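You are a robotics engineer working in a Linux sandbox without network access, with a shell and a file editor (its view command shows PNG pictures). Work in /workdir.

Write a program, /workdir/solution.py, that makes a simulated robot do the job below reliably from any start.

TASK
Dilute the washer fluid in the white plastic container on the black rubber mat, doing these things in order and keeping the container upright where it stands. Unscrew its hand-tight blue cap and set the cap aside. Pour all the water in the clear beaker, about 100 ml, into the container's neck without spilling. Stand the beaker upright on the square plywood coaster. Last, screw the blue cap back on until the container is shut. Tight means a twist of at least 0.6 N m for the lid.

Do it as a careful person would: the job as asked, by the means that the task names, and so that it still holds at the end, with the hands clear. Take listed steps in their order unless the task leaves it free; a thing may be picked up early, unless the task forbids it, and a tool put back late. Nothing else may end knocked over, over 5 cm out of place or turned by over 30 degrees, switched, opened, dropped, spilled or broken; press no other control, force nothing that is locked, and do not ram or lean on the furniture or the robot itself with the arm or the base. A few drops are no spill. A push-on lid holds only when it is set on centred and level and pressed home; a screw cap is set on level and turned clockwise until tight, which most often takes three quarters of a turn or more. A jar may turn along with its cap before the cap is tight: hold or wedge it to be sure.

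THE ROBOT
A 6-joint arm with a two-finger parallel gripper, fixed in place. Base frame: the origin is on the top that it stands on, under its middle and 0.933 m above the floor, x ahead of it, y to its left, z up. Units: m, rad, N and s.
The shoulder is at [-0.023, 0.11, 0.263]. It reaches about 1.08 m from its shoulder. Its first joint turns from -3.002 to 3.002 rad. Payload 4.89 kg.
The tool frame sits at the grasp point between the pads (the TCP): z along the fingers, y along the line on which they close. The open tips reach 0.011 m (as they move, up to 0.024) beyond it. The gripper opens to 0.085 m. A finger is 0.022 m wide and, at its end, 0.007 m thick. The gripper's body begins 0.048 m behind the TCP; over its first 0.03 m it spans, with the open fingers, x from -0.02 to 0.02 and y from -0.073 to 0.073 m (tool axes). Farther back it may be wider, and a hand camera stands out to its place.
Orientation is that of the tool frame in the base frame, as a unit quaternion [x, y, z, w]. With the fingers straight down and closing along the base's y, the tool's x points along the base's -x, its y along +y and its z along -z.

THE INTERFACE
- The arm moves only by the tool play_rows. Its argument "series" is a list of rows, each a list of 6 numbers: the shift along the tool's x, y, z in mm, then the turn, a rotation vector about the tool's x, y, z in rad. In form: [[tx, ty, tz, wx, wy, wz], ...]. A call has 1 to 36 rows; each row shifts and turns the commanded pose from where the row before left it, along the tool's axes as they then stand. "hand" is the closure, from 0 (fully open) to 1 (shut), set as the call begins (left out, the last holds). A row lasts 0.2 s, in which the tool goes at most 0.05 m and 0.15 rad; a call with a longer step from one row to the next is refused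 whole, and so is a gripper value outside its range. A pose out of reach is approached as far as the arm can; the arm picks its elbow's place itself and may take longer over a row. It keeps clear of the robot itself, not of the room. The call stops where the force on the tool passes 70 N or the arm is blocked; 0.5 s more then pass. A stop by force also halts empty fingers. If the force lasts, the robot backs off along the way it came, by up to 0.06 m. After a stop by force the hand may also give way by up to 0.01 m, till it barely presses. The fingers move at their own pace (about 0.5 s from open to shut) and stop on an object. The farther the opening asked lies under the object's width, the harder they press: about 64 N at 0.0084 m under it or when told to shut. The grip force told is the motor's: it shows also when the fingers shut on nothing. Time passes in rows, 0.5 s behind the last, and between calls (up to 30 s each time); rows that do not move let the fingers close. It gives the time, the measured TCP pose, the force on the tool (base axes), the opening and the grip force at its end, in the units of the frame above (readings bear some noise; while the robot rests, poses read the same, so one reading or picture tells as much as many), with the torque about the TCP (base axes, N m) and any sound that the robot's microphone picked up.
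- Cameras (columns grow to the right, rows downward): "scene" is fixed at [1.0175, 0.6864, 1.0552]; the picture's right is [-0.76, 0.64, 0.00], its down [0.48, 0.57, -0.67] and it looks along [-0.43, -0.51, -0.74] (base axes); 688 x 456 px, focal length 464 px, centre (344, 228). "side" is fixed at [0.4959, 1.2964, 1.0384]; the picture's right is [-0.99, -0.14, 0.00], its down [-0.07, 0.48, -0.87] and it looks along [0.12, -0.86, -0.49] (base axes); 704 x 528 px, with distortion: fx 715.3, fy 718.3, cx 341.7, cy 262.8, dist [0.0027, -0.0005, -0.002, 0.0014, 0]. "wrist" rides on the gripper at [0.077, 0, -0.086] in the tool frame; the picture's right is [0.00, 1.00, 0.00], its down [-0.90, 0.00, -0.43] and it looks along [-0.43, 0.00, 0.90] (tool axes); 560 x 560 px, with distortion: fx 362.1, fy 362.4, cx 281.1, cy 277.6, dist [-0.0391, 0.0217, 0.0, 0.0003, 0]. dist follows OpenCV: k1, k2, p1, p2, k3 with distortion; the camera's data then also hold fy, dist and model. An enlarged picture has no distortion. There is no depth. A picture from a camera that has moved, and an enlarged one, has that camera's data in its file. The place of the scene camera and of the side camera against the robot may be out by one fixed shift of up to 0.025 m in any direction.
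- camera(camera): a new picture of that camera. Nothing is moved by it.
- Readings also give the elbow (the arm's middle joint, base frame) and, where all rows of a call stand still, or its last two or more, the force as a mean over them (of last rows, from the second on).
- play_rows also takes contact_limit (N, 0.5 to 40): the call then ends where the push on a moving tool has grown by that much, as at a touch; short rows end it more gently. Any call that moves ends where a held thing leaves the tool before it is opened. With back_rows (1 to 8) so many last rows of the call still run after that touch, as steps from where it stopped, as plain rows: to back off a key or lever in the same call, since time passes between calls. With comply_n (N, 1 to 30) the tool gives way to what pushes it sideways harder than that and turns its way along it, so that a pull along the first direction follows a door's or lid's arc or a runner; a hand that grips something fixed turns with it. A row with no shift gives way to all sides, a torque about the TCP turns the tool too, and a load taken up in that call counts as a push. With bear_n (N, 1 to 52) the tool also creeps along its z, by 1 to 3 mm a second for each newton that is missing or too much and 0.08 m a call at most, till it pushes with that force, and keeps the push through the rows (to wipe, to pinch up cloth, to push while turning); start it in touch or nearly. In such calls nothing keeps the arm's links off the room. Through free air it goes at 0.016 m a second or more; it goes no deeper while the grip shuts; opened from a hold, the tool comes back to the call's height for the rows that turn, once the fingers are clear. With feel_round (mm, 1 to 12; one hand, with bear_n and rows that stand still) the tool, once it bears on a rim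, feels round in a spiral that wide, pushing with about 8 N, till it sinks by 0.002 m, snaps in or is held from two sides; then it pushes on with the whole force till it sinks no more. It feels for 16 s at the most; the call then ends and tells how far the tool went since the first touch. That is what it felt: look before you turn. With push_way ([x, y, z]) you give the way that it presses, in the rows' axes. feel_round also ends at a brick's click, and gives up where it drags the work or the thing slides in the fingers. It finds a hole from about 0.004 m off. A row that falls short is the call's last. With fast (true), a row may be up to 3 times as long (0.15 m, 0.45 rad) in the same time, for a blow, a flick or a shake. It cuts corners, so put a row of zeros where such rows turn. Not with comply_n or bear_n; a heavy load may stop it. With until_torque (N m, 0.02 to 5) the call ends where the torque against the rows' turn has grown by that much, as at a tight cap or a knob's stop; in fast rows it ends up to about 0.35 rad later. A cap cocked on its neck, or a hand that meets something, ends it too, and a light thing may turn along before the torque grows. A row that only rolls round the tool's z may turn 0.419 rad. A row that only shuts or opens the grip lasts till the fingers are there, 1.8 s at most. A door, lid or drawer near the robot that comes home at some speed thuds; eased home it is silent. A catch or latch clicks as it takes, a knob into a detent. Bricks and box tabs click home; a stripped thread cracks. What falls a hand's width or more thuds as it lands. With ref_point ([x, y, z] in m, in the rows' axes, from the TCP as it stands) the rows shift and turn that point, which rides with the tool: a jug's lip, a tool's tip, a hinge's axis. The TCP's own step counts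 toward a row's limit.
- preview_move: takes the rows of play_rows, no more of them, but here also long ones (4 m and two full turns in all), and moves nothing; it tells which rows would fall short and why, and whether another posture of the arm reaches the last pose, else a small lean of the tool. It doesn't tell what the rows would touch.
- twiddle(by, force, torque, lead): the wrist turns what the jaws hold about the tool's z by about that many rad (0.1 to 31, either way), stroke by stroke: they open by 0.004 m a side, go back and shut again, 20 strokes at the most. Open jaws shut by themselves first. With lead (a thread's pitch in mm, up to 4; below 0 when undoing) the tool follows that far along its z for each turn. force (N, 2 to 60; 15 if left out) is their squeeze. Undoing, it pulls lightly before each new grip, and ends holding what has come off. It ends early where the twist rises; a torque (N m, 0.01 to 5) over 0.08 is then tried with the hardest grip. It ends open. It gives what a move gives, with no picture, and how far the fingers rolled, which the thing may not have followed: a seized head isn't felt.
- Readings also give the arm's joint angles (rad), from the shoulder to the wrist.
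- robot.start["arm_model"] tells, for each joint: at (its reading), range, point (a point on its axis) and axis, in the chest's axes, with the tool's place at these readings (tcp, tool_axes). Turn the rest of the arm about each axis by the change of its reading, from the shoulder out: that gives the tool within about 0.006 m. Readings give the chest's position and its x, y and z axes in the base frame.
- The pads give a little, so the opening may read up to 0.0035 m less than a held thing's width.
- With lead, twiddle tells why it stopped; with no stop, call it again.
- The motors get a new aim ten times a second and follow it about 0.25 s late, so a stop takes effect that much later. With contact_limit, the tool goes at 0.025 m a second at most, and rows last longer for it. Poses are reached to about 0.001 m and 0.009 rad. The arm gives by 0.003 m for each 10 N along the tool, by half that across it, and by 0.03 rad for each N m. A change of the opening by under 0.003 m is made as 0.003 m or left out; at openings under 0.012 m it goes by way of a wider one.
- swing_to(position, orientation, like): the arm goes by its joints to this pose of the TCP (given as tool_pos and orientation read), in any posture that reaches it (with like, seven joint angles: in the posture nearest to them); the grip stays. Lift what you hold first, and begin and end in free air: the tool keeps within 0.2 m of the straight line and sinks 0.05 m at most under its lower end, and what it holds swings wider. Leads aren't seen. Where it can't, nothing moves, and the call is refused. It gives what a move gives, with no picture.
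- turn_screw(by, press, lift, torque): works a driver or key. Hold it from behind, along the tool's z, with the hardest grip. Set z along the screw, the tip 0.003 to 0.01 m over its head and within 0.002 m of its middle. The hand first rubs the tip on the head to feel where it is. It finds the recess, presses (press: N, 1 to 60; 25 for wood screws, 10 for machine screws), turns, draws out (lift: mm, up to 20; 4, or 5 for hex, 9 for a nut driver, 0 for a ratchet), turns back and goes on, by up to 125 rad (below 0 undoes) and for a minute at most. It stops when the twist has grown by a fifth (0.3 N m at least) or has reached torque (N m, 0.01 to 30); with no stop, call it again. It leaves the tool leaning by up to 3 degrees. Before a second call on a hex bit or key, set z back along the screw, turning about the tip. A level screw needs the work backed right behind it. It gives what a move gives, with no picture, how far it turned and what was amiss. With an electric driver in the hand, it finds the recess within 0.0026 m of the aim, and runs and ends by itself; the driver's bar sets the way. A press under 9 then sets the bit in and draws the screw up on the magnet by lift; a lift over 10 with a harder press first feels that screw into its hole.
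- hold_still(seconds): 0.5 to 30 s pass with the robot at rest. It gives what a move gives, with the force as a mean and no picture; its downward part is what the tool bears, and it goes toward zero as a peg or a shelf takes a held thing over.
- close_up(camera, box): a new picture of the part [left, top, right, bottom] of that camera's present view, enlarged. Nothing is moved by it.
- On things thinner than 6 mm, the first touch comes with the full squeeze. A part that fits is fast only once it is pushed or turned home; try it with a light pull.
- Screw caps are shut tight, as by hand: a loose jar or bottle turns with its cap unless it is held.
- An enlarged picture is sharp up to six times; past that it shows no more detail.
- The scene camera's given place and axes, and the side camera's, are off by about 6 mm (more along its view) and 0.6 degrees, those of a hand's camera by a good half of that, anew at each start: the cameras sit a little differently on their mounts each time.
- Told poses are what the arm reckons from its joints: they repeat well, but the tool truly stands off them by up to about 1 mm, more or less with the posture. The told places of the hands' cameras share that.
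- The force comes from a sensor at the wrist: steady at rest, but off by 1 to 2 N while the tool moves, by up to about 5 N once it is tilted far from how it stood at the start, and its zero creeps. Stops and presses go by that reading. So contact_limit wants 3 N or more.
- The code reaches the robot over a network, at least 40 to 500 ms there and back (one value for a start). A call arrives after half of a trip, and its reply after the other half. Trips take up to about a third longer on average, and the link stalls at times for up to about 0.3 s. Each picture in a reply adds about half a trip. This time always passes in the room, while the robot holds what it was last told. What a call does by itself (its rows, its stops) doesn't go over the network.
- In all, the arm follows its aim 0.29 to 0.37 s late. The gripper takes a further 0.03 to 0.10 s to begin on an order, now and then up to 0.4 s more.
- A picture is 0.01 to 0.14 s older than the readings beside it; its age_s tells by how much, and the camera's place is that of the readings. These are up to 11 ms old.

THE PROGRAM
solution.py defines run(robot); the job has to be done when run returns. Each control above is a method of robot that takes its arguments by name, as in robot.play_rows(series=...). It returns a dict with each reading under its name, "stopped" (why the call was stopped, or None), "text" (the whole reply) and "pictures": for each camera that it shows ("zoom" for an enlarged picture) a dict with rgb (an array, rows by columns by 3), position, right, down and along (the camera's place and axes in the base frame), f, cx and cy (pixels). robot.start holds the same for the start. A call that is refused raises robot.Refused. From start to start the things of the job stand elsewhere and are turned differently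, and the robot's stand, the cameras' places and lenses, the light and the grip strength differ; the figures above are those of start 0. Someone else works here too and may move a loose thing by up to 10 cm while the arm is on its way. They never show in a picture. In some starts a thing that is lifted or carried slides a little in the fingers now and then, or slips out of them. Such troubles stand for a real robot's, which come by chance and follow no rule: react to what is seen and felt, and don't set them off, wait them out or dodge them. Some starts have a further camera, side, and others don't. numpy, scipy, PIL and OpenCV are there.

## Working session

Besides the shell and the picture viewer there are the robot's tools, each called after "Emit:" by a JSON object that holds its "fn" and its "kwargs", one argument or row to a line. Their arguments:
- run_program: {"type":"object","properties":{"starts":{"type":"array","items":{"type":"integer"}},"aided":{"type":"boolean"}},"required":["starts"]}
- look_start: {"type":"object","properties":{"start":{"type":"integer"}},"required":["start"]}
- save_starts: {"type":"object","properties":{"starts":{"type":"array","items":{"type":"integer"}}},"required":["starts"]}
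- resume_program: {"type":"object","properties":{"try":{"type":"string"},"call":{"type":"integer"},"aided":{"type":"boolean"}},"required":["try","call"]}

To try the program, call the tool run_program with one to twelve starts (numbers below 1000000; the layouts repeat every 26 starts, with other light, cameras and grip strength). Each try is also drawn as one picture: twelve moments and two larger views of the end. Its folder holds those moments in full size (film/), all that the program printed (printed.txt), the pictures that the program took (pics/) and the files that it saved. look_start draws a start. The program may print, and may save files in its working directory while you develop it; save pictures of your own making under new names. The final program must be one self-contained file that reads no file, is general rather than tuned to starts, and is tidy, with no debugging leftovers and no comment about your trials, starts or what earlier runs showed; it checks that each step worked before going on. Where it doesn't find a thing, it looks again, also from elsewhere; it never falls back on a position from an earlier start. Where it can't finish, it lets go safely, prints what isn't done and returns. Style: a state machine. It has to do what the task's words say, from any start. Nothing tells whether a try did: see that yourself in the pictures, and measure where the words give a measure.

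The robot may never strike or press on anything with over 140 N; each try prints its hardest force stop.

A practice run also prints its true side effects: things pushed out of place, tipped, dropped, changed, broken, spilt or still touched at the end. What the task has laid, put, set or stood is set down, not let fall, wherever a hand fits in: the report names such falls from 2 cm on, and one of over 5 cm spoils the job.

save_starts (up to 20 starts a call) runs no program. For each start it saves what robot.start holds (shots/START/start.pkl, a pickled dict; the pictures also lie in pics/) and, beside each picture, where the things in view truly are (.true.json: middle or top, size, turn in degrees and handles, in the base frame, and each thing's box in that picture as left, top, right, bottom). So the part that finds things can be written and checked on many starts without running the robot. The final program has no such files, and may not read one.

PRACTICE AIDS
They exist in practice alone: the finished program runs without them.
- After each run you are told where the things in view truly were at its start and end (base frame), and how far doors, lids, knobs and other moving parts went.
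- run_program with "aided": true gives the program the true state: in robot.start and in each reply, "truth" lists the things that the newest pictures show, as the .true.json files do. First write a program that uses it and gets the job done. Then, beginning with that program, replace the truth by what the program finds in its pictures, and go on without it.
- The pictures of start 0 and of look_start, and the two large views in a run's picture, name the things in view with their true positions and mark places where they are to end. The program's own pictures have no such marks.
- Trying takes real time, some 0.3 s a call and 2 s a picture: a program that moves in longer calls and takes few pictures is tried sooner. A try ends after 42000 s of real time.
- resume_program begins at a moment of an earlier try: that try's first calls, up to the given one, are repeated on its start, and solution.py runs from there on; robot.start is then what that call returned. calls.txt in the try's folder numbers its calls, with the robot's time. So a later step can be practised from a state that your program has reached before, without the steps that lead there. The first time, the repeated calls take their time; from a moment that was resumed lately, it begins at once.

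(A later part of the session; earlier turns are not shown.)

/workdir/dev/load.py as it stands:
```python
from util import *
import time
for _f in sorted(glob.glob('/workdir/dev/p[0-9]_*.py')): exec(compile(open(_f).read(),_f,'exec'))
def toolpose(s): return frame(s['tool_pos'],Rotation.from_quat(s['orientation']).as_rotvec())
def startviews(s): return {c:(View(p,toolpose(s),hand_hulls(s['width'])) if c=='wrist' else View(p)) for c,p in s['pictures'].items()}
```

```bash
cd /workdir/dev; cat p6_job.py
```

```text
# ------------------------------------------------------------------------------------- the job

GRIP_ABOVE_CAP = 0.003                      # the TCP stands this far over the top of a gripped cap
CAP_LEANS = np.radians([0, 15, 30, 45])     # of the hand, for a cap that lies in a tight place
LOOSE_CAP_TOP, LYING_CAP_TOP = CAP_TOP + 0.003, MAT_TOP + CAP_HEIGHT
OVER_CAP = 0.05
HOLD_DOWN = 22                              # keeps the container from turning along with a tight cap
TIGHT_TORQUE = 0.95
LEAST_THREAD, MOST_THREAD = 2.5, 4 * np.pi  # a cap that runs true is snug somewhere between these turns
SAFE_TILT, FLOW_START, POUR_END = np.radians(47), np.radians(56), TILTS[-1]
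LEAST_WATER = 0.5                           # weight that a pour takes off the hand


def cap_in_hand(lean=0.0):
    """Pose of a gripped cap's top in the tool frame. The hand may lean about the line on which it closes."""
    tip = finger_tip(CAP_WIDTH)
    height = GRIP_ABOVE_CAP - tip + FINGER_WIDTH / 2 * np.sin(lean)
    return np.linalg.inv(tool_pose(height * UP, 0.0, np.pi / 2 - lean) @ frame([0, 0, -tip]))


class Bench:
    """What is known of the things on the bench, and the looking and reaching that all steps use."""

    def __init__(self, robot):
        self.robot = robot
        self.driver = Driver(robot)
        self.arm = self.driver.arm
        self.first_pose = self.driver.pose
        self.mount = np.linalg.inv(self.first_pose) @ View(robot.start["pictures"]["wrist"]).pose
        self.mount_error = np.zeros(6)
        self.mat, self.wall_doubt = None, 0.04
        self.jug = self.beaker = self.coaster = None    # where they stand, if known and not held
        self.spout = 0.0                                # bearing of the standing beaker's spout
        self.cap = None                                 # the top of the cap while it lies aside
        self.hold = self.grasp = None                   # the beaker in the hand: now, and as it was taken
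        self.cap_hold = None                            # the top of the cap in the hand
        self.misses = 0

    @property
    def room(self):
        stands = [(self.beaker, SPOUT_RADIUS, COASTER_TOP + BEAKER_HEIGHT),
                  (self.coaster, COASTER_SIDE / np.sqrt(2), COASTER_TOP),
                  (self.cap, CAP_RADIUS, COASTER_TOP + CAP_HEIGHT)]
        return Room(self.mat, self.jug, tuple(s for s in stands if s[0] is not None), self.wall_doubt)

    @property
    def balls(self):
        if self.hold is not None:
            return self.hold.balls
        hand = hand_balls(self.driver.width)
        return hand if self.cap_hold is None else np.vstack([hand, cap_balls(self.cap_hold)])

    @property
    def hulls(self):
        hulls = hand_hulls(self.driver.width)
        if self.hold is not None:
            hulls.append(beaker_balls(self.hold.beaker)[:, :3])
        if self.cap_hold is not None:
            hulls.append(carry_points(self.cap_hold, cap_rims(0.003)))
        return hulls

    def ground(self, places):
        """Height of what lies under these places: the coaster, the mat or the bare bench."""
        on_coaster = self.coaster is not None and apart(places, self.coaster) < COASTER_SIDE / 2
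        return np.where(on_coaster, COASTER_TOP, np.where(self.mat.inset(places) > 0, MAT_TOP, 0.0))

    # Looking

    def picture(self, hulls=None):
        self.driver.rest(0.5)
        picture = self.robot.camera(camera="wrist")["pictures"]["wrist"]
        return View(picture, self.driver.pose, hulls or self.hulls).correct(self.mount_error)

    def look(self, target, distance, slope, earlier=(), rays=None):
        """Picture of the target from about this far and this steeply, away from earlier views."""
        if rays is None:
            rays = View(self.robot.start["pictures"]["wrist"], self.first_pose, self.hulls).clear_rays()
        if self.hold is not None:
            turns = self.hold.upright(np.zeros(3), np.radians(np.arange(0, 360, 10)))
        else:
            azimuth, pitch, roll = np.radians(np.mgrid[0:360:30, 50:91:20, 0:360:30]).reshape(3, -1)
            turns, rays = tool_pose(np.zeros(3), azimuth, pitch, roll), rays[len(rays) // 2:][:1]
        turns[:, :3, 3] = target
        sights = carry_points(self.mount, np.vstack([rays * distance * scale for scale in (1.0, 1.2)]))
        poses = (turns[:, None] @ frame(-sights)).reshape(-1, 4, 4)
        for view in earlier:
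            poses = poses[np.linalg.norm((poses @ self.mount)[:, :3, 3] - view.position, axis=-1) > 0.4 * distance]
        # While the beaker stands somewhere, the hand stays above its height: it may have been moved.
        room = self.room if self.hold is not None else replace(self.room, floor=MAT_TOP + BEAKER_HEIGHT)
        self.go_to_first(viewpoints(self.arm, room, self.balls, self.mount, poses, target,
                                    np.radians(slope), self.driver.aim))
        return self.picture()

    def overview(self, earlier=()):
        """Pictures that cover the mat."""
        along = heading(self.mat.back + np.pi / 2)
        targets = [self.mat.middle + share * MAT_LENGTH * along for share in (-0.3, 0.0, 0.3)]
        if apart(targets[0], self.driver.aim[:3, 3]) > apart(targets[-1], self.driver.aim[:3, 3]):
            targets.reverse()
        views = []
        for target in targets:
            with suppress(NoWay):
                views.append(self.look(target, 0.48, 65, earlier))
        return views

    def locate(self, name, find, guess, distance, slope, aim_above=0.0):
        """Pose of a thing and the close view that shows it. Where it isn't at the guess, the mat is searched."""
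        close, wide = [], []
        for _ in range(8):
            if guess is None:
                wide = self.overview(wide)
                found = find(wide)
            else:
                close.append(self.look(guess + aim_above * UP, distance, slope, close[-2:]))
                found = find(close[-1:])
                if found is not None and apart(found[:3, 3], guess) < 0.04:
                    return found, close[-1]
                if found is None and len(close) == 1:
                    continue
            guess = None if found is None else found[:3, 3]
        raise Trouble(f"the {name} is not to be found")

    def finder(self, solid, z):
        return lambda views: solid.find(views, self.room, z)

    def beaker_in(self, views):
        return find_beaker(views, self.room, self.ground)

    def lying_cap_in(self, views):
        return CAP.find(views, self.room, CAP_HEIGHT, self.ground, beyond=0.1)

    def locate_beaker(self):
        """Find the beaker in two views together, which the small spout needs."""
        first, view = self.locate("beaker", self.beaker_in, self.beaker, 0.26, 65, BEAKER_HEIGHT / 2)
        self.beaker = first[:3, 3]
        found = self.beaker_in([view, self.look(self.beaker + BEAKER_HEIGHT / 2 * UP, 0.26, 65, [view])])
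        found = first if found is None else found
        self.beaker, self.spout = found[:3, 3], np.arctan2(found[1, 0], found[0, 0])

    def locate_coaster(self):
        found, _ = self.locate("coaster", self.finder(COASTER, COASTER_TOP), self.coaster, 0.3, 75)
        # With the beaker in the hand the view is a slanting one, and less exact.
        self.coaster = settled(self.coaster, found[:3, 3], 0.0 if self.hold is None else 0.01)

    def locate_jug(self, find):
        found, _ = self.locate("container's top", find, at_height(self.jug, NECK_TOP), 0.2, 60)
        self.jug = settled(self.jug, found[:3, 3], 0.004)

    def locate_cap(self):
        self.cap = self.locate("cap", self.lying_cap_in, self.cap, 0.25, 70)[0][:3, 3]

    def still_there(self, found, place):
        """Whether a last look, from where the hand hides much, confirms the place of a thing.

        A miss counts against it, unless it comes again after the thing was looked for anew.
        """
        self.misses = self.misses + 1 if found is None else 0
        return self.misses % 2 == 0 if found is None else apart(found[:3, 3], place) < 0.012

    def see_hold(self):
        """Note how the beaker sits in the fingers by now."""
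        self.check_grip(BEAKER_WIDTH)
        hold = beaker_in_hand(self.picture(hand_hulls(self.driver.width)[:1]), self.grasp)
        if hold is None:
            raise Trouble("the beaker is not to be seen in the fingers")
        self.hold = hold

    def check_hold(self):
        self.see_hold()
        shift, turn = difference(self.grasp.beaker, self.hold.beaker)
        if abs(shift[2]) > 0.012 or np.linalg.norm(shift) > 0.018 or np.linalg.norm(turn) > 0.18:
            raise Trouble("the beaker has slid in the fingers")

    def check_grip(self, width):
        if not self.driver.grips(width):
            raise Trouble("the fingers do not hold what they should")

    # Reaching

    def way_to(self, pose):
        if self.hold is not None:
            return carry_route(self.arm, self.room, self.hold, self.driver.aim, pose)
        return free_route(self.arm, self.room, self.balls, self.driver.aim, pose)

    def travel(self, route):
        self.driver.route(route, **({} if self.hold is None else {"speed": 0.025, "turning": 0.08}))

    def go_to_first(self, poses):
        """Go to the first of these poses to which a way is free, and return it."""
        for pose in poses[:8]:
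            route = self.way_to(pose)
            if route is not None:
                self.travel(route)
                return pose
        raise NoWay("there is no free way for the arm")

    def lifted(self, poses, rise):
        """The poses raised by this much, or by as much of it as the arm reaches."""
        for share in np.linspace(1.0, 0.0, 6):
            raised = shifted(poses, share * rise * UP)
            if np.isfinite(self.arm.joints(raised)).all():
                return raised
        return poses

    def rise_clear(self):
        """Lift what is held straight off whatever it is near."""
        if self.arm.gap(self.driver.joints[None], self.room, self.balls)[0] < TRAVEL_GAP:
            self.driver.line(self.lifted(self.driver.aim, LIFT), speed=0.008)

    def get_clear(self):
        """Draw the empty hand back from whatever is near it, and open it."""
        driver = self.driver
        is_shut = driver.width < 0.02
        if not is_shut:
            driver.grip(FULL_OPENING)
        back, up = driver.aim @ frame([0, 0, -BACK_OFF]), shifted(driver.aim, BACK_OFF * UP)
        room = replace(self.room.without_jug, stands=(), floor=-1.0)
        for pose in (up, back) if is_shut else (back, up):
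            way = straight(driver.aim, pose)
            if path_gap(self.arm, room, self.balls, way[None])[0] > 0:
                driver.follow(way, speed=0.01, contact_limit=10)
                break
        driver.grip(FULL_OPENING)

    def free_spots(self):
        """Places on the mat well away from every thing, first those round which the hand can come down anywhere."""
        spots, room = self.mat.grid(0.035, 0.0), self.room
        poses = tool_pose(spots[:, None] + 2 * CAP_HEIGHT * UP, np.radians(np.arange(0, 360, 45)), np.pi / 2)
        gaps = self.arm.gap(self.arm.joints(poses), room, hand_balls(FULL_OPENING)).max(axis=1)
        nearness = np.maximum(0.14 - apart(spots[:, None], spots), 0.0)
        easy = nearness @ np.clip(gaps / 0.025, 0.0, 1.0) / nearness.sum(axis=1).max()
        space = np.min([apart(spots, self.jug) - JUG_RADIUS]
                       + [apart(spots, place) - radius for place, radius, _ in room.stands], axis=0)
        merit = easy + 2 * np.minimum(space, 0.2) - 0.1 * apart(spots, self.driver.aim[:3, 3])
        return spots[[k for k in np.argsort(-merit) if space[k] > 0.08 and self.mat.inset(spots[k]) > 0.05]]

    def touch_down(self, pose, width):
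        """Lower the held thing of this width till it is borne. Gives how far above the pose that was."""
        driver = self.driver
        driver.tare()
        for _ in range(4):
            over = shifted(pose, min(driver.aim[2, 3] - pose[2, 3], 0.03) * UP)
            way = np.concatenate([straight(driver.aim, over), straight(over, shifted(pose, -0.02 * UP))])
            if driver.follow(way, speed=0.003, turning=0.03, contact_limit=4):
                break
            self.check_grip(width)
            height = driver.pose[2, 3] - pose[2, 3]
            driver.follow([shifted(driver.aim, -0.0017 * UP)])
            driver.rest(0.5)
            if driver.force[2] > 2.0 or np.linalg.norm(driver.force) > 6.0:
                return height
        raise Trouble("nothing bears what was to be set down")

    # Handling the beaker

    def carry_over(self, foot):
        """Bring the beaker over this spot, and give the pose in which it stands there."""
        yaws = np.array([yaw for _, yaw in standing_yaws(self.arm, self.room, self.hold, foot)])
        return self.go_to_first(self.hold.upright(foot + LIFT * UP, yaws)) @ self.hold.beaker

    def put_beaker(self, above, z):
        """Stand the beaker down from this pose of its foot, on ground at height z, and let go."""
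        driver, foot = self.driver, at_height(above[:3, 3], z)
        pose = self.hold.upright(foot, np.arctan2(above[1, 0], above[0, 0]))
        self.touch_down(pose, BEAKER_WIDTH)
        driver.grip(FULL_OPENING)
        self.beaker, self.hold = foot, None
        driver.line(driver.aim @ frame([0, 0, -BACK_OFF]), speed=0.01)

    def tip(self, pour, azimuth):
        """Tilt the beaker over the neck till it is past level, and right it again whatever happens."""
        driver, rise = self.driver, LIFT
        try:
            driver.move(pour.poses(azimuth, np.linspace(0, SAFE_TILT, 25)[1:]), speed=0.01, turning=0.05)
            self.check_hold()
            fitted = Pour(self.room, self.hold, pour.side)
            if fitted.gaps(self.arm, np.array([azimuth]))[0] < WORK_GAP / 3:
                raise Trouble("there is no room to pour as the beaker sits now")
            pour = fitted
            driver.move(pour.poses(azimuth, np.linspace(SAFE_TILT, FLOW_START, 5)), speed=0.01, turning=0.05)
            # One even sweep: a stream that starts and stops dribbles down the glass.
            if not driver.play(pour.poses(azimuth, np.linspace(FLOW_START, POUR_END, driver.MOST_ROWS + 1)[1:])):
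                raise Trouble("the pour was cut short")
            driver.rest(2.0)
            rise = 0.0
        finally:
            if driver.grips(BEAKER_WIDTH):
                tilt = np.arccos(np.clip((driver.aim @ pour.hold.beaker)[2, 2], -1, 1))
                driver.move(self.lifted(pour.poses(azimuth, np.linspace(tilt, 0, 50)), rise), speed=0.01, turning=0.08)
        driver.rest(2.0)

    # Handling the cap

    def cap_poses(self, top, held, room):
        """Tool poses that put the top of the cap, so held, on this place, with room above; the best first."""
        poses = frame(top, about(2, np.radians(np.arange(0, 360, 15)))) @ np.linalg.inv(held)
        ways = frame(about(2, np.array([0.0, OVER_CAP]))) @ poses[:, None]
        gaps = path_gap(self.arm, replace(room, floor=-1.0), hand_balls(FULL_OPENING), ways)
        cost = joint_distance(self.arm.joints(poses), self.driver.joints) + 30 * np.maximum(0.05 - gaps, 0.0)
        return poses[[k for k in np.argsort(cost) if gaps[k] >= LEAST_GAP]]

    def go_over(self, poses):
        """Go to stand over the first of these poses to which a way is free, and return that one."""
        return shifted(self.go_to_first(shifted(poses, OVER_CAP * UP)), -OVER_CAP * UP)

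    def reach_cap(self, poses, top, find, tolerance):
        """Bring the open fingers round the cap from above, after a last look at it."""
        pose = self.go_over(poses)
        found = find([self.picture()])
        if found is None or apart(found[:3, 3], top) > 0.015:
            raise Trouble("the cap is not under the hand")
        self.driver.line(shifted(pose, settled(top, found[:3, 3], tolerance) - top), speed=0.008, contact_limit=6)

    def stroke(self, z):
        """The widest stroke on a cap whose top is at this height on the container."""
        poses = turning_range(self.arm, self.room, at_height(self.jug, z + GRIP_ABOVE_CAP))
        if poses is None:
            raise NoWay("the hand has no room to turn the cap")
        return poses

    def reach_cap_on_jug(self, z, end):
        """Bring the fingers round the cap at this end of the widest stroke, and give the stroke's angle."""
        stroke = self.stroke(z)
        self.reach_cap(stroke[[end]], at_height(self.jug, z), self.finder(CAP, z), 0.003)
        return STROKE_STEP * (len(stroke) - 1)

    def grip_cap(self):
        self.driver.tare()
        self.driver.grip(0.0)
        self.check_grip(CAP_WIDTH)

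    def cap_comes_off(self):
        """Pull lightly, and lower the hand again if the thread still holds."""
        for step in range(1, 6):
            self.driver.nudge(-0.0015)
            if self.driver.force[2] < -5.0:
                self.driver.nudge(0.0015 * step)
                return False
        return True

    def let_go_of_cap(self):
        self.driver.grip(CAP_OPENING)
        self.cap_hold = None
        self.driver.line(shifted(self.driver.aim, OVER_CAP * UP), speed=0.01)
```

```bash
cd /workdir/dev; cat p7_states.py; cat ksim.py
```

```text
class State(Enum):
    SURVEY = auto()
    CALIBRATE = auto()
    FIND_THINGS = auto()
    UNSCREW = auto()
    SET_CAP_ASIDE = auto()
    TAKE_BEAKER = auto()
    POUR = auto()
    STAND_BEAKER = auto()
    CHECK_BEAKER = auto()
    FETCH_CAP = auto()
    SET_CAP_ON = auto()
    SCREW_DOWN = auto()
    TIGHTEN = auto()
    RECOVER = auto()
    PARK_BEAKER = auto()
    FIND_CAP = auto()
    GIVE_UP = auto()
    DONE = auto()


class Job(Bench):
    """The state machine. Each state is a method that gives the next state or raises Trouble."""
    MOST_VISITS = 10

    def __init__(self, robot):
        super().__init__(robot)
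        self.views = []                     # of the whole mat, once the camera's mount is known
        self.taken_from = None              # where the held beaker stood
        self.screwed = None                 # how far the cap was turned since it was set on the neck
        self.tightness = 0.0                # the twist that the cap took in the end
        self.cap_on_jug = True
        self.loosened = self.poured = self.stood = False

    @property
    def shut(self):
        return self.tightness > 0.8 * TIGHT_TORQUE

    def run(self):
        state, visits = State.SURVEY, Counter()
        while state is not State.DONE:
            visits[state] += 1
            if visits[state] > self.MOST_VISITS or self.driver.knocks > 1:
                state = State.GIVE_UP
            try:
                state = getattr(self, state.name.lower())()
            except (Trouble, self.robot.Refused) as trouble:
                print(f"{state.name}: {trouble}")
                state = State.DONE if state is State.GIVE_UP else State.RECOVER
        steps = (("loosening the cap", self.loosened), ("pouring the water in", self.poured),
                 ("standing the beaker on the coaster", self.stood), ("screwing the cap tight", self.shut))
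        left = [step for step, done in steps if not done]
        if left:
            print(f"Not done: {', '.join(left)}.")
        else:
            print(f"The job is done; the cap is shut with {self.tightness:.2f} N m.")

    def next_step(self):
        """The state that goes on from what is done, for an empty hand."""
        if self.cap_on_jug:
            if self.screwed is None:
                return State.UNSCREW
            return State.DONE if self.shut else State.SCREW_DOWN
        if self.stood:
            return State.FETCH_CAP
        return State.CHECK_BEAKER if self.poured else State.TAKE_BEAKER

    # Getting to know the bench

    def survey(self):
        """Find the mat and the cap from afar; turn the hand's camera to other sides till they show."""
        pictures = self.robot.start["pictures"]
        views = [View(pictures["wrist"], self.first_pose, self.hulls), View(pictures["scene"])]
        for turn in (0.0, 1.3, -2.6, 1.3):
            if turn:
                self.driver.roll(turn, 0.08, contact_limit=4)
                views += [self.picture(), View(self.robot.camera(camera="scene")["pictures"]["scene"])]
            mat = find_mat(views)
            spots = [spot for view in views for spot in blue_spots(view, CAP_TOP - 0.008)
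                     if mat is not None and mat.inset(spot) > 0]
            if spots:
                self.mat, self.jug = mat, max(spots, key=lambda spot: np.sum(apart(np.array(spots), spot) < 0.06))
                return State.CALIBRATE
        raise Trouble("the mat with the container is not to be found")

    def calibrate(self):
        """See the cap from many sides, which tells both its place and how the camera really sits."""
        self.jug = self.locate("cap", self.finder(CAP, CAP_TOP), at_height(self.jug, CAP_TOP), 0.3, 70)[0][:3, 3]
        wide = self.overview()
        self.mat, self.wall_doubt = find_mat(wide, self.mat) or self.mat, 0.012
        views = []
        for ray in unit(np.array([[-0.5, -0.5, 1.0], [0.5, -0.5, 1.0]])):
            views.append(self.look(self.jug, 0.33, 65, views, ray[None]))
        with suppress(NoWay):
            stroke = self.stroke(CAP_TOP)
            for index in (0, len(stroke) // 2, -1):
                self.go_over(stroke[[index]])
                views.append(self.picture())
        while len(views) < 5:
            views.append(self.look(self.jug, 0.2, 70, views))
        fit = fit_mount(views + wide, self.jug)
        if fit is None:
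            raise Trouble("the views of the cap do not agree")
        self.mount_error, self.jug = fit
        self.views = [view.correct(self.mount_error) for view in wide]
        self.mat, self.wall_doubt = find_mat(self.views, self.mat) or self.mat, -0.005
        return State.FIND_THINGS

    def find_things(self):
        found = self.beaker_in(self.views), COASTER.find(self.views, self.room, COASTER_TOP)
        beaker, coaster = (None if pose is None else pose[:3, 3] for pose in found)
        self.beaker = self.locate("beaker", self.beaker_in, beaker, 0.26, 65, BEAKER_HEIGHT / 2)[0][:3, 3]
        self.coaster = self.locate("coaster", self.finder(COASTER, COASTER_TOP), coaster, 0.3, 75)[0][:3, 3]
        return State.UNSCREW

    # The steps of the job

    def unscrew(self):
        driver = self.driver
        span = self.reach_cap_on_jug(CAP_TOP, -1)
        for _ in range(int(MOST_THREAD / span) + 1):
            self.grip_cap()
            turned = 0.0 if self.loosened else driver.twist(-0.55, 0.025, bear_n=HOLD_DOWN)
            if abs(driver.torque[2]) > 0.6:
                raise Trouble("the cap does not loosen")
            self.loosened, halted = True, False
            while turned > 0.1 - span and not halted:
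                step = driver.twist(max(-0.8, -span - turned), 0.08, bear_n=2, until_torque=0.5)
                turned, halted = turned + step, driver.reading["stopped"] or step > -0.05
            if self.cap_comes_off():
                self.cap_hold, self.cap_on_jug, self.screwed = cap_in_hand(), False, None
                return State.SET_CAP_ASIDE
            driver.grip(CAP_OPENING)
            driver.roll(-turned)
        raise Trouble("the cap does not come off")

    def set_cap_aside(self):
        self.rise_clear()
        for spot in self.free_spots():
            with suppress(NoWay):
                pose = self.go_over(self.cap_poses(at_height(spot, LYING_CAP_TOP), self.cap_hold, self.room))
                break
        else:
            raise NoWay("there is no place for the cap")
        self.check_grip(CAP_WIDTH)
        self.touch_down(pose, CAP_WIDTH)
        self.cap = at_height(spot, LYING_CAP_TOP)
        self.let_go_of_cap()
        self.driver.grip(FULL_OPENING)
        if self.lying_cap_in([self.picture()]) is None:
            return State.FIND_CAP
        return self.next_step()

    def take_beaker(self):
        driver = self.driver
        self.locate_beaker()
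        foot, room = self.beaker, self.room
        grasps = beaker_grasps(self.arm, room.without(foot), foot, self.spout, self.coaster, not self.poured)
        for hold, yaw in itertools.islice(grasps, 12):
            with suppress(NoWay):
                self.go_to_first([hold.upright(foot, yaw) @ frame([0, 0, -BACK_OFF])])
                break
        else:
            raise NoWay("the beaker is out of reach")
        found = self.beaker_in([self.picture()])
        if not self.still_there(found, foot):
            self.beaker = foot if found is None else found[:3, 3]
            return State.TAKE_BEAKER
        driver.line(hold.upright(foot, yaw), speed=0.01, contact_limit=5)
        driver.grip(0.0)
        self.check_grip(BEAKER_WIDTH)
        self.hold = self.grasp = hold
        self.taken_from, self.beaker = foot, None
        driver.line(shifted(driver.aim, LIFT * UP), speed=0.01)
        self.check_hold()
        return State.STAND_BEAKER if self.poured else State.POUR

    def pour(self):
        self.locate_jug(self.finder(NECK, NECK_TOP))
        self.check_hold()
        plans = (plan_pour(self.arm, self.room, self.hold, side, self.driver.aim, spare)
                 for spare in SPARES[1:] for _, side in pouring_sides(self.hold.spout))
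        plan = next(filter(None, plans), None)
        if plan is None:
            raise NoWay("the beaker can't be poured as it is held")
        pour, azimuth, route = plan
        self.travel(route)
        self.driver.tare()
        # The wrist weighs the water only roughly; a beaker tipped past level twice is empty all the same.
        for _ in range(2):
            self.tip(pour, azimuth)
            if self.driver.force[2] > LEAST_WATER:
                break
        self.poured = True
        return State.STAND_BEAKER

    def stand_beaker(self):
        self.locate_coaster()
        self.see_hold()
        above = self.carry_over(self.coaster)
        found = COASTER.find([self.picture()], self.room, COASTER_TOP)
        if not self.still_there(found, self.coaster):
            return State.STAND_BEAKER
        self.see_hold()
        self.put_beaker(above, COASTER_TOP)
        return State.CHECK_BEAKER

    def check_beaker(self):
        found, view = self.locate("beaker", self.beaker_in, self.beaker, 0.26, 65, BEAKER_HEIGHT / 2)
        self.beaker, coaster = found[:3, 3], COASTER.find([view], self.room, COASTER_TOP)
        if coaster is not None:
            self.coaster = settled(self.coaster, coaster[:3, 3], 0.015)
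        self.stood = apart(self.beaker, self.coaster) < 0.015
        return State.FETCH_CAP if self.stood else State.TAKE_BEAKER

    def fetch_cap(self):
        """Pick the cap up. If the hand has to lean for it, or it isn't wanted yet, it goes to a better place."""
        self.locate_cap()
        for lean in CAP_LEANS:
            with suppress(NoWay):
                poses = self.cap_poses(self.cap, cap_in_hand(lean), self.room.without(self.cap))
                self.reach_cap(poses, self.cap, self.lying_cap_in, 0.0)
                break
        else:
            raise NoWay("the cap is out of reach")
        self.grip_cap()
        self.cap_hold, self.cap = cap_in_hand(lean), None
        self.driver.line(shifted(self.driver.aim, OVER_CAP * UP), speed=0.01)
        self.check_grip(CAP_WIDTH)
        return State.SET_CAP_ON if self.stood and lean == 0 else State.SET_CAP_ASIDE

    def set_cap_on(self):
        driver = self.driver
        self.locate_jug(self.finder(NECK, NECK_TOP))
        seat = self.go_over(self.cap_poses(at_height(self.jug, LOOSE_CAP_TOP), self.cap_hold, self.room.without_jug))
        self.check_grip(CAP_WIDTH)
        slide = cap_slide(self.picture(hand_hulls(driver.width)), self.cap_hold)
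        if slide is None:
            raise Trouble("the cap does not sit level in the fingers")
        seat = seat @ frame(-slide * (np.abs(slide) > 0.003))
        if self.touch_down(seat, CAP_WIDTH) > 0.007:
            driver.steps([[0] * 6] * 3, bear_n=10, feel_round=5)
        if driver.pose[2, 3] - seat[2, 3] > 0.007 or not driver.grips(CAP_WIDTH):
            raise Trouble("the cap does not go onto the neck")
        self.cap_on_jug, self.screwed = True, 0.0
        self.let_go_of_cap()
        return State.SCREW_DOWN

    def screw_down(self):
        """Turn the cap, stroke by stroke, till it is snug."""
        driver = self.driver
        span, snug = self.reach_cap_on_jug(LOOSE_CAP_TOP, 0), False
        while not snug and self.screwed < MOST_THREAD:
            self.grip_cap()
            turned = 0.0
            while turned < span - 0.1 and not snug:
                step = driver.twist(min(0.8, span - turned), 0.06, bear_n=8, until_torque=0.3)
                turned, self.screwed = turned + step, self.screwed + step
                snug = driver.reading["stopped"] or driver.torque[2] > 0.2 or step < 0.05
            driver.twist(0.0, 0.02, bear_n=2)
            driver.grip(CAP_OPENING)
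            driver.roll(-turned)
        if not snug or self.screwed < LEAST_THREAD:
            self.screwed = None
            raise Trouble("the cap does not run true on its thread")
        return State.TIGHTEN

    def tighten(self):
        driver = self.driver
        self.grip_cap()
        for _ in range(12):
            driver.twist(0.06, 0.02, bear_n=HOLD_DOWN)
            if driver.torque[2] > TIGHT_TORQUE:
                break
        self.tightness = driver.torque[2]
        driver.twist(0.0, 0.02, bear_n=2)
        if not self.shut:
            raise Trouble("the cap does not get tight")
        self.let_go_of_cap()
        self.get_clear()
        return State.DONE

    # After a step that went wrong

    def take_stock(self):
        """Note a thing that has left the fingers: it will be looked for under the hand first."""
        driver = self.driver
        driver.rest(1.0)
        if self.hold is not None and not driver.grips(BEAKER_WIDTH):
            self.beaker, self.hold = at_height((driver.pose @ self.hold.beaker)[:3, 3], MAT_TOP), None
        if self.cap_hold is not None and not driver.grips(CAP_WIDTH):
            self.cap, self.cap_hold = at_height(driver.pose[:3, 3], LYING_CAP_TOP), None

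    def recover(self):
        self.take_stock()
        if self.hold is not None:
            return State.PARK_BEAKER
        if self.cap_hold is not None:
            return State.SET_CAP_ASIDE
        if self.mat is None:
            return State.SURVEY
        self.get_clear()
        if self.coaster is None:
            return State.FIND_THINGS if self.views else State.CALIBRATE
        return State.FIND_CAP

    def park_beaker(self):
        """Stand the beaker down, to take it anew: straight back if it has only just been lifted."""
        above = self.driver.aim @ self.hold.beaker
        if apart(above[:3, 3], self.taken_from) < 0.03 and above[2, 3] < self.taken_from[2] + 1.5 * LIFT:
            self.put_beaker(above, self.taken_from[2])
            return self.next_step()
        self.rise_clear()
        for spot in self.free_spots()[:30]:
            with suppress(NoWay):
                self.put_beaker(self.carry_over(spot), MAT_TOP)
                return self.next_step()
        raise NoWay("there is no place for the beaker")

    def find_cap(self):
        """See whether the cap is on the neck, and else where it lies."""
        def top_of_jug(views):
            cap = CAP.find(views, self.room, CAP_TOP)
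            self.cap_on_jug = cap is not None
            return cap if self.cap_on_jug else NECK.find(views, self.room, NECK_TOP)

        self.locate_jug(top_of_jug)
        if self.cap_on_jug:
            self.cap = None
            return self.next_step()
        self.screwed = None
        self.locate_cap()
        in_the_way = apart(self.cap, self.coaster) < 0.12
        return State.FETCH_CAP if in_the_way else self.next_step()

    def give_up(self):
        self.take_stock()
        if self.hold is not None:
            self.park_beaker()
        elif self.cap_hold is not None:
            self.set_cap_aside()
        elif self.mat is not None:
            self.get_clear()
        return State.DONE


def run(robot):
    Job(robot).run()
"""Kinematic stand-in: the real state machine + planning, with truth eyes and toy contacts."""
import os; os.environ['OMP_NUM_THREADS']=os.environ['OPENBLAS_NUM_THREADS']='1'
from load import *
import sys, traceback, builtins, copy
cv2.setNumThreads(1)
MATS=pickle.load(open('/workdir/dev/mats.pkl','rb'))
LOG=[]
def print(*a): LOG.append(' '.join(map(str,a)))
import load
if os.environ.get('NOLEAN'): load.CAP_LEANS=CAP_LEANS[:1]
class Refused(Exception): pass
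class W: pass
class Fake:
    Refused=Refused
    def __init__(s,seed,mode,trouble):
        rng=s.rng=np.random.default_rng(seed); i=seed%40; st=start(i); T=truth(i)
        s.arm=Arm(st); s.wide=copy.deepcopy(s.arm); s.wide.low-=0.02; s.wide.high+=0.02; s.wide.low[1]=-1.6; s.wide.low[2]=0.04; s.wide.high[2]=2.85
        s.mat=Mat(*MATS[i]); g=lambda n,z:at_height(T[n]['centre'],z)
        s.jug,s.bk,s.co=g('washer fluid container',CAP_TOP),g('water beaker',MAT_TOP),g('blank coaster',COASTER_TOP); s.spout=np.radians(T['water beaker']['yaw']+180)
        if mode:
            spots=s.mat.grid(0.01,0.0)
            while True:
                if mode==1: j,b,c=(p+r*rng.random()**.5*heading(rng.uniform(0,7)) for p,r in((s.jug,.06),(s.bk,.1),(s.co,.1)))
                else: j,b,c=(at_height(spots[rng.integers(len(spots))],z) for z in(CAP_TOP,MAT_TOP,COASTER_TOP))
                d=lambda p:apart(p,s.arm.shoulder)
                if .44<d(j)<.848 and .35<d(b)<1.02 and .35<d(c)<1.03 and apart(j,b)>.24 and apart(j,c)>.24 and apart(b,c)>.12 and s.mat.inset(j)>.06 and s.mat.inset(b)>.03 and s.mat.inset(c)>.04 and s.mat.local(b)[0]<.14 and s.mat.local(j)[0]<.17: break
            s.jug,s.bk,s.co,s.spout=j,b,c,rng.uniform(-np.pi,np.pi)
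        s.desc='jug %s bk %s co %s spout %.0f'%(s.jug[:2],s.bk[:2],s.co[:2],np.degrees(s.spout))
        s.pose=toolpose(st); s.mount=np.linalg.inv(s.pose)@View(st['pictures']['wrist']).pose; s.pic=st['pictures']
        s.cap=s.jug.copy(); s.thread=4.6; s.held=None; s.width=0.0853; s.clock=0; s.water=True; s.F=np.zeros(3); s.M=0.0; s.worst=(1,''); s.calls=0; s.on=True
        s.trouble=trouble; s.moves=[]; s.state=''; s.start=dict(st); s.left=2 if trouble else 0; s.looks=0
    def reply(s,stopped=None):
        q=s.wide.joints(s.pose); s.calls+=1
        return {'tool_pos':s.pose[:3,3].tolist(),'orientation':Rotation.from_matrix(s.pose[:3,:3]).as_quat().tolist(),'width':s.width,'joint angles':np.insert(q,2,0).tolist(),'ft_force':(s.F+(0 if s.water else 1.0)*UP).tolist(),'wrist_torque':[0,0,s.M],'stopped':stopped}
    def hold_still(s,seconds): s.clock+=seconds+1; return s.reply()
    def camera(s,camera):
        s.looks+=1
        if camera!='wrist': return {'pictures':{camera:s.pic[camera]}}
        c=s.pose@s.mount
        return {'pictures':{'wrist':dict(s.pic['wrist'],right=c[:3,0],down=c[:3,1],along=c[:3,2],position=c[:3,3])}}
    def ground(s,p): return COASTER_TOP if apart(p,s.co)<.045 else MAT_TOP if s.mat.inset(p)>0 else 0.0
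    def room(s):
        st=[(s.co,COASTER_SIDE/2,COASTER_TOP)]
        if s.held is None or s.held[0]!='bk':
            if not(apart(s.pose[:3,3],s.bk)<0.06 and s.pose[2,3]<.2): st.append((s.bk,BEAKER_RADIUS,s.bk[2]+BEAKER_HEIGHT))
        return Room(s.mat,s.jug,tuple(st),-0.005,(MAT_TOP if s.mat.inset(s.pose[:3,3])>0 else 0)-0.004)
    def play_rows(s,series,hand=None,contact_limit=None,until_torque=None,bear_n=None,feel_round=None):
        R=np.array(series); 
        if not(1<=len(R)<=36) or np.isnan(R).any(): raise Refused('rows')
        for r in R:
            if np.linalg.norm(r[:3])>50 or np.linalg.norm(r[3:])>(0.419 if np.abs(r[:5]).max()<1e-9 else 0.15): raise Refused('step')
        s.clock+=0.2*len(R)+1; tcp=s.pose[:3,3]; stopped=None
        if hand is not None:
            want=FULL_OPENING*(1-hand)
            if want>s.width+0.002:
                if s.held and s.held[0]=='cap' and apart(s.cap,s.jug)<0.005: s.on=True
                if s.held and s.held[0]=='bk':
                    s.bk[2]=s.ground(s.bk)
                s.held=None; s.width=want; s.F=np.zeros(3); s.M=0.0
            elif s.held is None:
                if np.linalg.norm(tcp+0.0206*s.pose[:3,2]-(s.cap-0.014*UP))<0.011 and want<CAP_WIDTH: s.held=('cap',np.linalg.inv(s.pose)@frame(s.cap)); s.width=0.0475
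                elif apart(tcp,s.bk)<0.02 and tcp[2]<s.bk[2]+.09 and want<BEAKER_WIDTH: s.held=('bk',np.linalg.inv(s.pose)@frame(s.bk,about(2,s.spout))); s.width=0.072
                else: s.width=want
        if s.trouble==1 and s.left and len(R)>15 and np.abs(R[:,:3]).sum()>200 and s.rng.random()<0.04:
            names=[n for n in('bk','co','cap') if not(s.held and s.held[0]==n) and not(n=='cap' and s.on) and not(n=='co' and apart(s.bk,s.co)<.06) and apart(getattr(s,n),tcp)>.12]
            if names:
                n=names[s.rng.integers(len(names))]
                for _ in range(50):
                    p=getattr(s,n)+s.rng.uniform(.03,.1)*heading(s.rng.uniform(0,7))
                    if s.mat.inset(p)>.04 and apart(p,s.jug)>.2 and apart(p,s.arm.shoulder)<1.04 and all(apart(p,getattr(s,o))>.11 for o in('bk','co','cap') if o!=n):
                        if n=='bk': p[2]=MAT_TOP
                        setattr(s,n,p); s.left-=1; print('   ~moved',n,p); break
        for r in R:
            new=s.pose@frame(r[:3]/1000,r[3:]); q=s.wide.joints(new)
            if np.isnan(q).any(): print('   ~short',s.wide.joints(s.pose),r); s.worst=min(s.worst,(-1,s.state+' short')); break
            if s.held and s.held[0]=='cap' and s.on:
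                if s.thread>0 or r[5]>0:
                    s.thread+=r[5]; s.M=max(0,(s.thread-4.5)*2.5) if r[5]>=0 else 0
                    if until_torque and s.M>until_torque: stopped='torque'
                if s.thread>0: s.F=np.array([0,0,-8.0*(r[2]<0)]) if r[2] else s.F; new[2,3]=s.pose[2,3]; s.cap[2]=CAP_TOP if s.thread>2 else LOOSE_CAP_TOP
                else:
                    s.thread=0; s.F=np.zeros(3)
                    if r[2]<0: s.on=False
            elif s.held:
                thing=new@s.held[1]; p=thing[:3,3]
                ground=s.ground(p) if s.held[0]=='bk' else LOOSE_CAP_TOP if apart(p,s.jug)<.02 else s.ground(p)+CAP_HEIGHT
                s.F=np.zeros(3)
                if p[2]<ground-1e-4 and thing[2,2]>.9:
                    new[2,3]+=ground-p[2]; p[2]=ground; s.F=4.0*UP
                    if contact_limit: stopped='touch'
                if s.held[0]=='bk':
                    s.bk=p.copy(); s.spout=np.arctan2(thing[1,0],thing[0,0])
                    if thing[2,2]<-.1: s.water=False
                else: s.cap=p.copy()
                if s.trouble==1 and s.left and .004<p[2]-ground<.04 and ground<.1 and s.rng.random()<0.01:
                    s.left-=1; p=at_height(p,ground)+(0.003 if s.held[0]=='bk' else 0.02)*s.rng.normal(size=3)*[1,1,0]; setattr(s,s.held[0],p); print('   ~slip',s.held[0]); s.held=None; s.width=0.0; stopped='left'
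                elif s.trouble>=2 and s.left and s.held[0]==('cap','bk')[s.trouble-2] and .04<p[2]-ground<(.35,.25)[s.trouble-2] and ground<.1 and s.rng.random()<6*apart(new[:3,3],s.pose[:3,3]):
                    n=s.held[0]; rad=.04 if n=='bk' else .026; p=p+1.0*(new[:3,3]-s.pose[:3,3])+(0.005 if n=='bk' else 0.012)*s.rng.normal(size=3); other=s.cap if n=='bk' else s.bk
                    if apart(p,s.jug)>.1+rad and apart(p,other)>.07 and s.mat.inset(p)>-.05 and abs(s.mat.inset(p))>.008 and s.mat.local(p)[0]<.25-rad and not .035<apart(p,s.co)<.045+rad:
                        s.left-=1; p[2]=s.ground(p)+(n=='cap')*CAP_HEIGHT; setattr(s,n,p); print('   ~drop',n,p,'to jug %.2f co %.2f inset %.2f'%(apart(p,s.jug),apart(p,s.co),s.mat.inset(p))); s.held=None; s.width=0.0; stopped='left'
            s.pose=new
            balls=hand_balls(min(s.width,FULL_OPENING)); room=s.room()
            if s.held and s.held[0]=='bk' and s.bk[2]>.035: balls=np.vstack([balls,beaker_balls(s.held[1])])
            if apart(new[:3,3],s.jug)<.01: room=room.without_jug
            if s.calls>0: s.worst=min(s.worst,(round(float(s.wide.gap(q[None],room,balls)[0]),4),s.state))
            if stopped: break
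        return s.reply(stopped)
    def sees(s,views,p,r):
        room=Room(s.mat,s.jug)
        for v in views:
            if sample(v.usable,v.project(p+r*ROUND)).mean()>0.6 and not room.hides(p[None],v.position)[0] and np.linalg.norm(v.position-p)<0.75: return True
        return False
F=None
def _solid(self,views,room,z,ground=lambda p:0.0,beyond=0.0):
    z=z+float(ground(F.cap))
    n=0.001*F.rng.normal(size=3)*[1,1,0]
    if self is CAP: p,r=F.cap,CAP_RADIUS; ok=abs(p[2]-z)<.012 and F.mat.inset(p)>-beyond and not(F.held and F.held[0]=='cap')
    elif self is NECK: p,r=at_height(F.jug,NECK_TOP),NECK_RADIUS; ok=not F.on
    else: p,r=F.co,.045; ok=True
    if self is COASTER and F.held and apart(F.bk,F.co)<.03: return frame(p+n)
    return frame(at_height(p+n,z)) if ok and F.sees(views,p,r) else None
Solid.find=_solid
def find_beaker(views,room,ground):
    return frame(F.bk+0.001*F.rng.normal(size=3)*[1,1,0],about(2,F.spout+.03*F.rng.normal())) if F.sees(views,F.bk+.05*UP,.035) else None
def beaker_in_hand(view,hold):
    x=F.rng.normal(size=3)*[.003,.0007,.0015]
    return replace(hold,beaker=hold.beaker@frame(x,about(1,.02*F.rng.normal())))
def cap_slide(v,h): return np.zeros(3)
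def find_mat(views,guess=None): return F.mat
def blue_spots(v,z): return [at_height(F.jug,z)]
def fit_mount(views,top):
    n=sum(sample(v.usable,v.project(F.jug+.029*ROUND)).mean()>.8 for v in views)
    return (np.zeros(6),F.jug.copy()) if n>=4 else None
import load
for _n in ('find_beaker','beaker_in_hand','cap_slide','find_mat','blue_spots','fit_mount','print'): setattr(load,_n,globals()[_n])
def _named(f,n):
    def wrapped(s):
        F.state=n; print(n); return f(s)
    return wrapped
for _s in State:
    if _s is not State.DONE: setattr(Job,_s.name.lower(),_named(getattr(Job,_s.name.lower()),_s.name))
_tip=Bench.tip
def tip(s,pour,az):
    print('   pour pitch %.0f spout %.0f side %.0f fall %.3f'%(np.degrees(np.arcsin(-s.hold.beaker[2,2])),np.degrees(s.hold.spout),np.degrees(pour.side),pour.fall)); return _tip(s,pour,az)
Bench.tip=tip
_gtf=Bench.go_to_first
def gtf(s,poses):
    try: return _gtf(s,poses)
    except NoWay:
        import inspect
        print('   noway',inspect.stack()[1].function,len(poses),'start gap',s.arm.gap(s.arm.joints(s.driver.aim[None]),s.room,s.balls),'goal',s.arm.gap(s.arm.joints(np.array(poses[:4])),s.room,s.balls) if len(poses) else '', 'd: bk %.2f co %.2f cap %.2f'%tuple(apart(p,s.arm.shoulder) for p in(F.bk,F.co,F.cap)),'cap',F.cap[:2],'to jug %.2f bk %.2f'%(apart(F.cap,F.jug),apart(F.cap,F.bk)),'across bk %.2f co %.2f cap %.2f'%tuple(F.mat.local(p)[0] for p in(F.bk,F.co,F.cap)), s.hold and np.degrees(np.arcsin(-s.hold.beaker[2,2])).round()); raise
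Bench.go_to_first=gtf
def one(a):
    global F
    seed,mode,trouble=a; LOG.clear(); F=Fake(seed,mode,trouble); t=time.time()
    try: Job(F).run()
    except Exception: print(traceback.format_exc())
    ok=LOG[-1].startswith('The job is done') and apart(F.bk,F.co)<.02 and F.on and not F.water
    odd=[l for l in LOG if (': ' in l and 'do not hold' not in l and '(left)' not in l and not(trouble>=2 and 'noway' in l)) or '~' in l]
    return ok,F.worst[0],'%d %s t=%.0f looks %d cpu %.0f worst %s %s | %s\n%s'%(seed,'ok' if ok else 'FAIL',F.clock,F.looks,time.time()-t,F.worst,F.desc,[l for l in LOG if 'pour pitch' in l][-1:],''.join('      '+l[:400]+'\n' for l in odd[:7])),list(LOG)
if __name__=='__main__':
    from multiprocessing import Pool
    mode,trouble=int(sys.argv[1]),int(sys.argv[2]); seeds=eval(sys.argv[3]); bad=drops=0
    with Pool(2) as P:
        for ok,w,text,log in P.imap(one,[(k,mode,trouble) for k in seeds]):
            bad+=not ok; drops+=sum('~drop' in l or '~slip' in l for l in log)
            if not ok or len(seeds)<=40 or w<-0.0035 or (trouble<2 and any('noway' in l or 'no room' in l or 'short' in l for l in log)): builtins.print(text,end='',flush=True)
            if len(seeds)==1: builtins.print('\n'.join(log))
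    builtins.print('failed',bad,'of',len(seeds),'drops',drops)
```

```bash
cd /workdir/dev; ps aux | grep -v grep | grep -E "ksim" | cut -c1-220; ls -la k_*.txt; cat k_bk.txt | cut -c1-260; ls /tmp/bash_jobs.1000/a1900c68c82a/; awk 'length>120' ../solution.py | wc -l; grep -n "DBG" ../solution.py; python -m pyflakes ../solution.py 2>&1 | head; python -c "import ast;ast.parse(open('/workdir/solution.py').read())"
```

```text
-rw-r--r-- 1 agent agent 0 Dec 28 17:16 k_bk.txt
-rw-r--r-- 1 agent agent 0 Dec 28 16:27 k_drop.txt
pid
stderr
stdout
waiter
0
python3.13: No module named pyflakes
```

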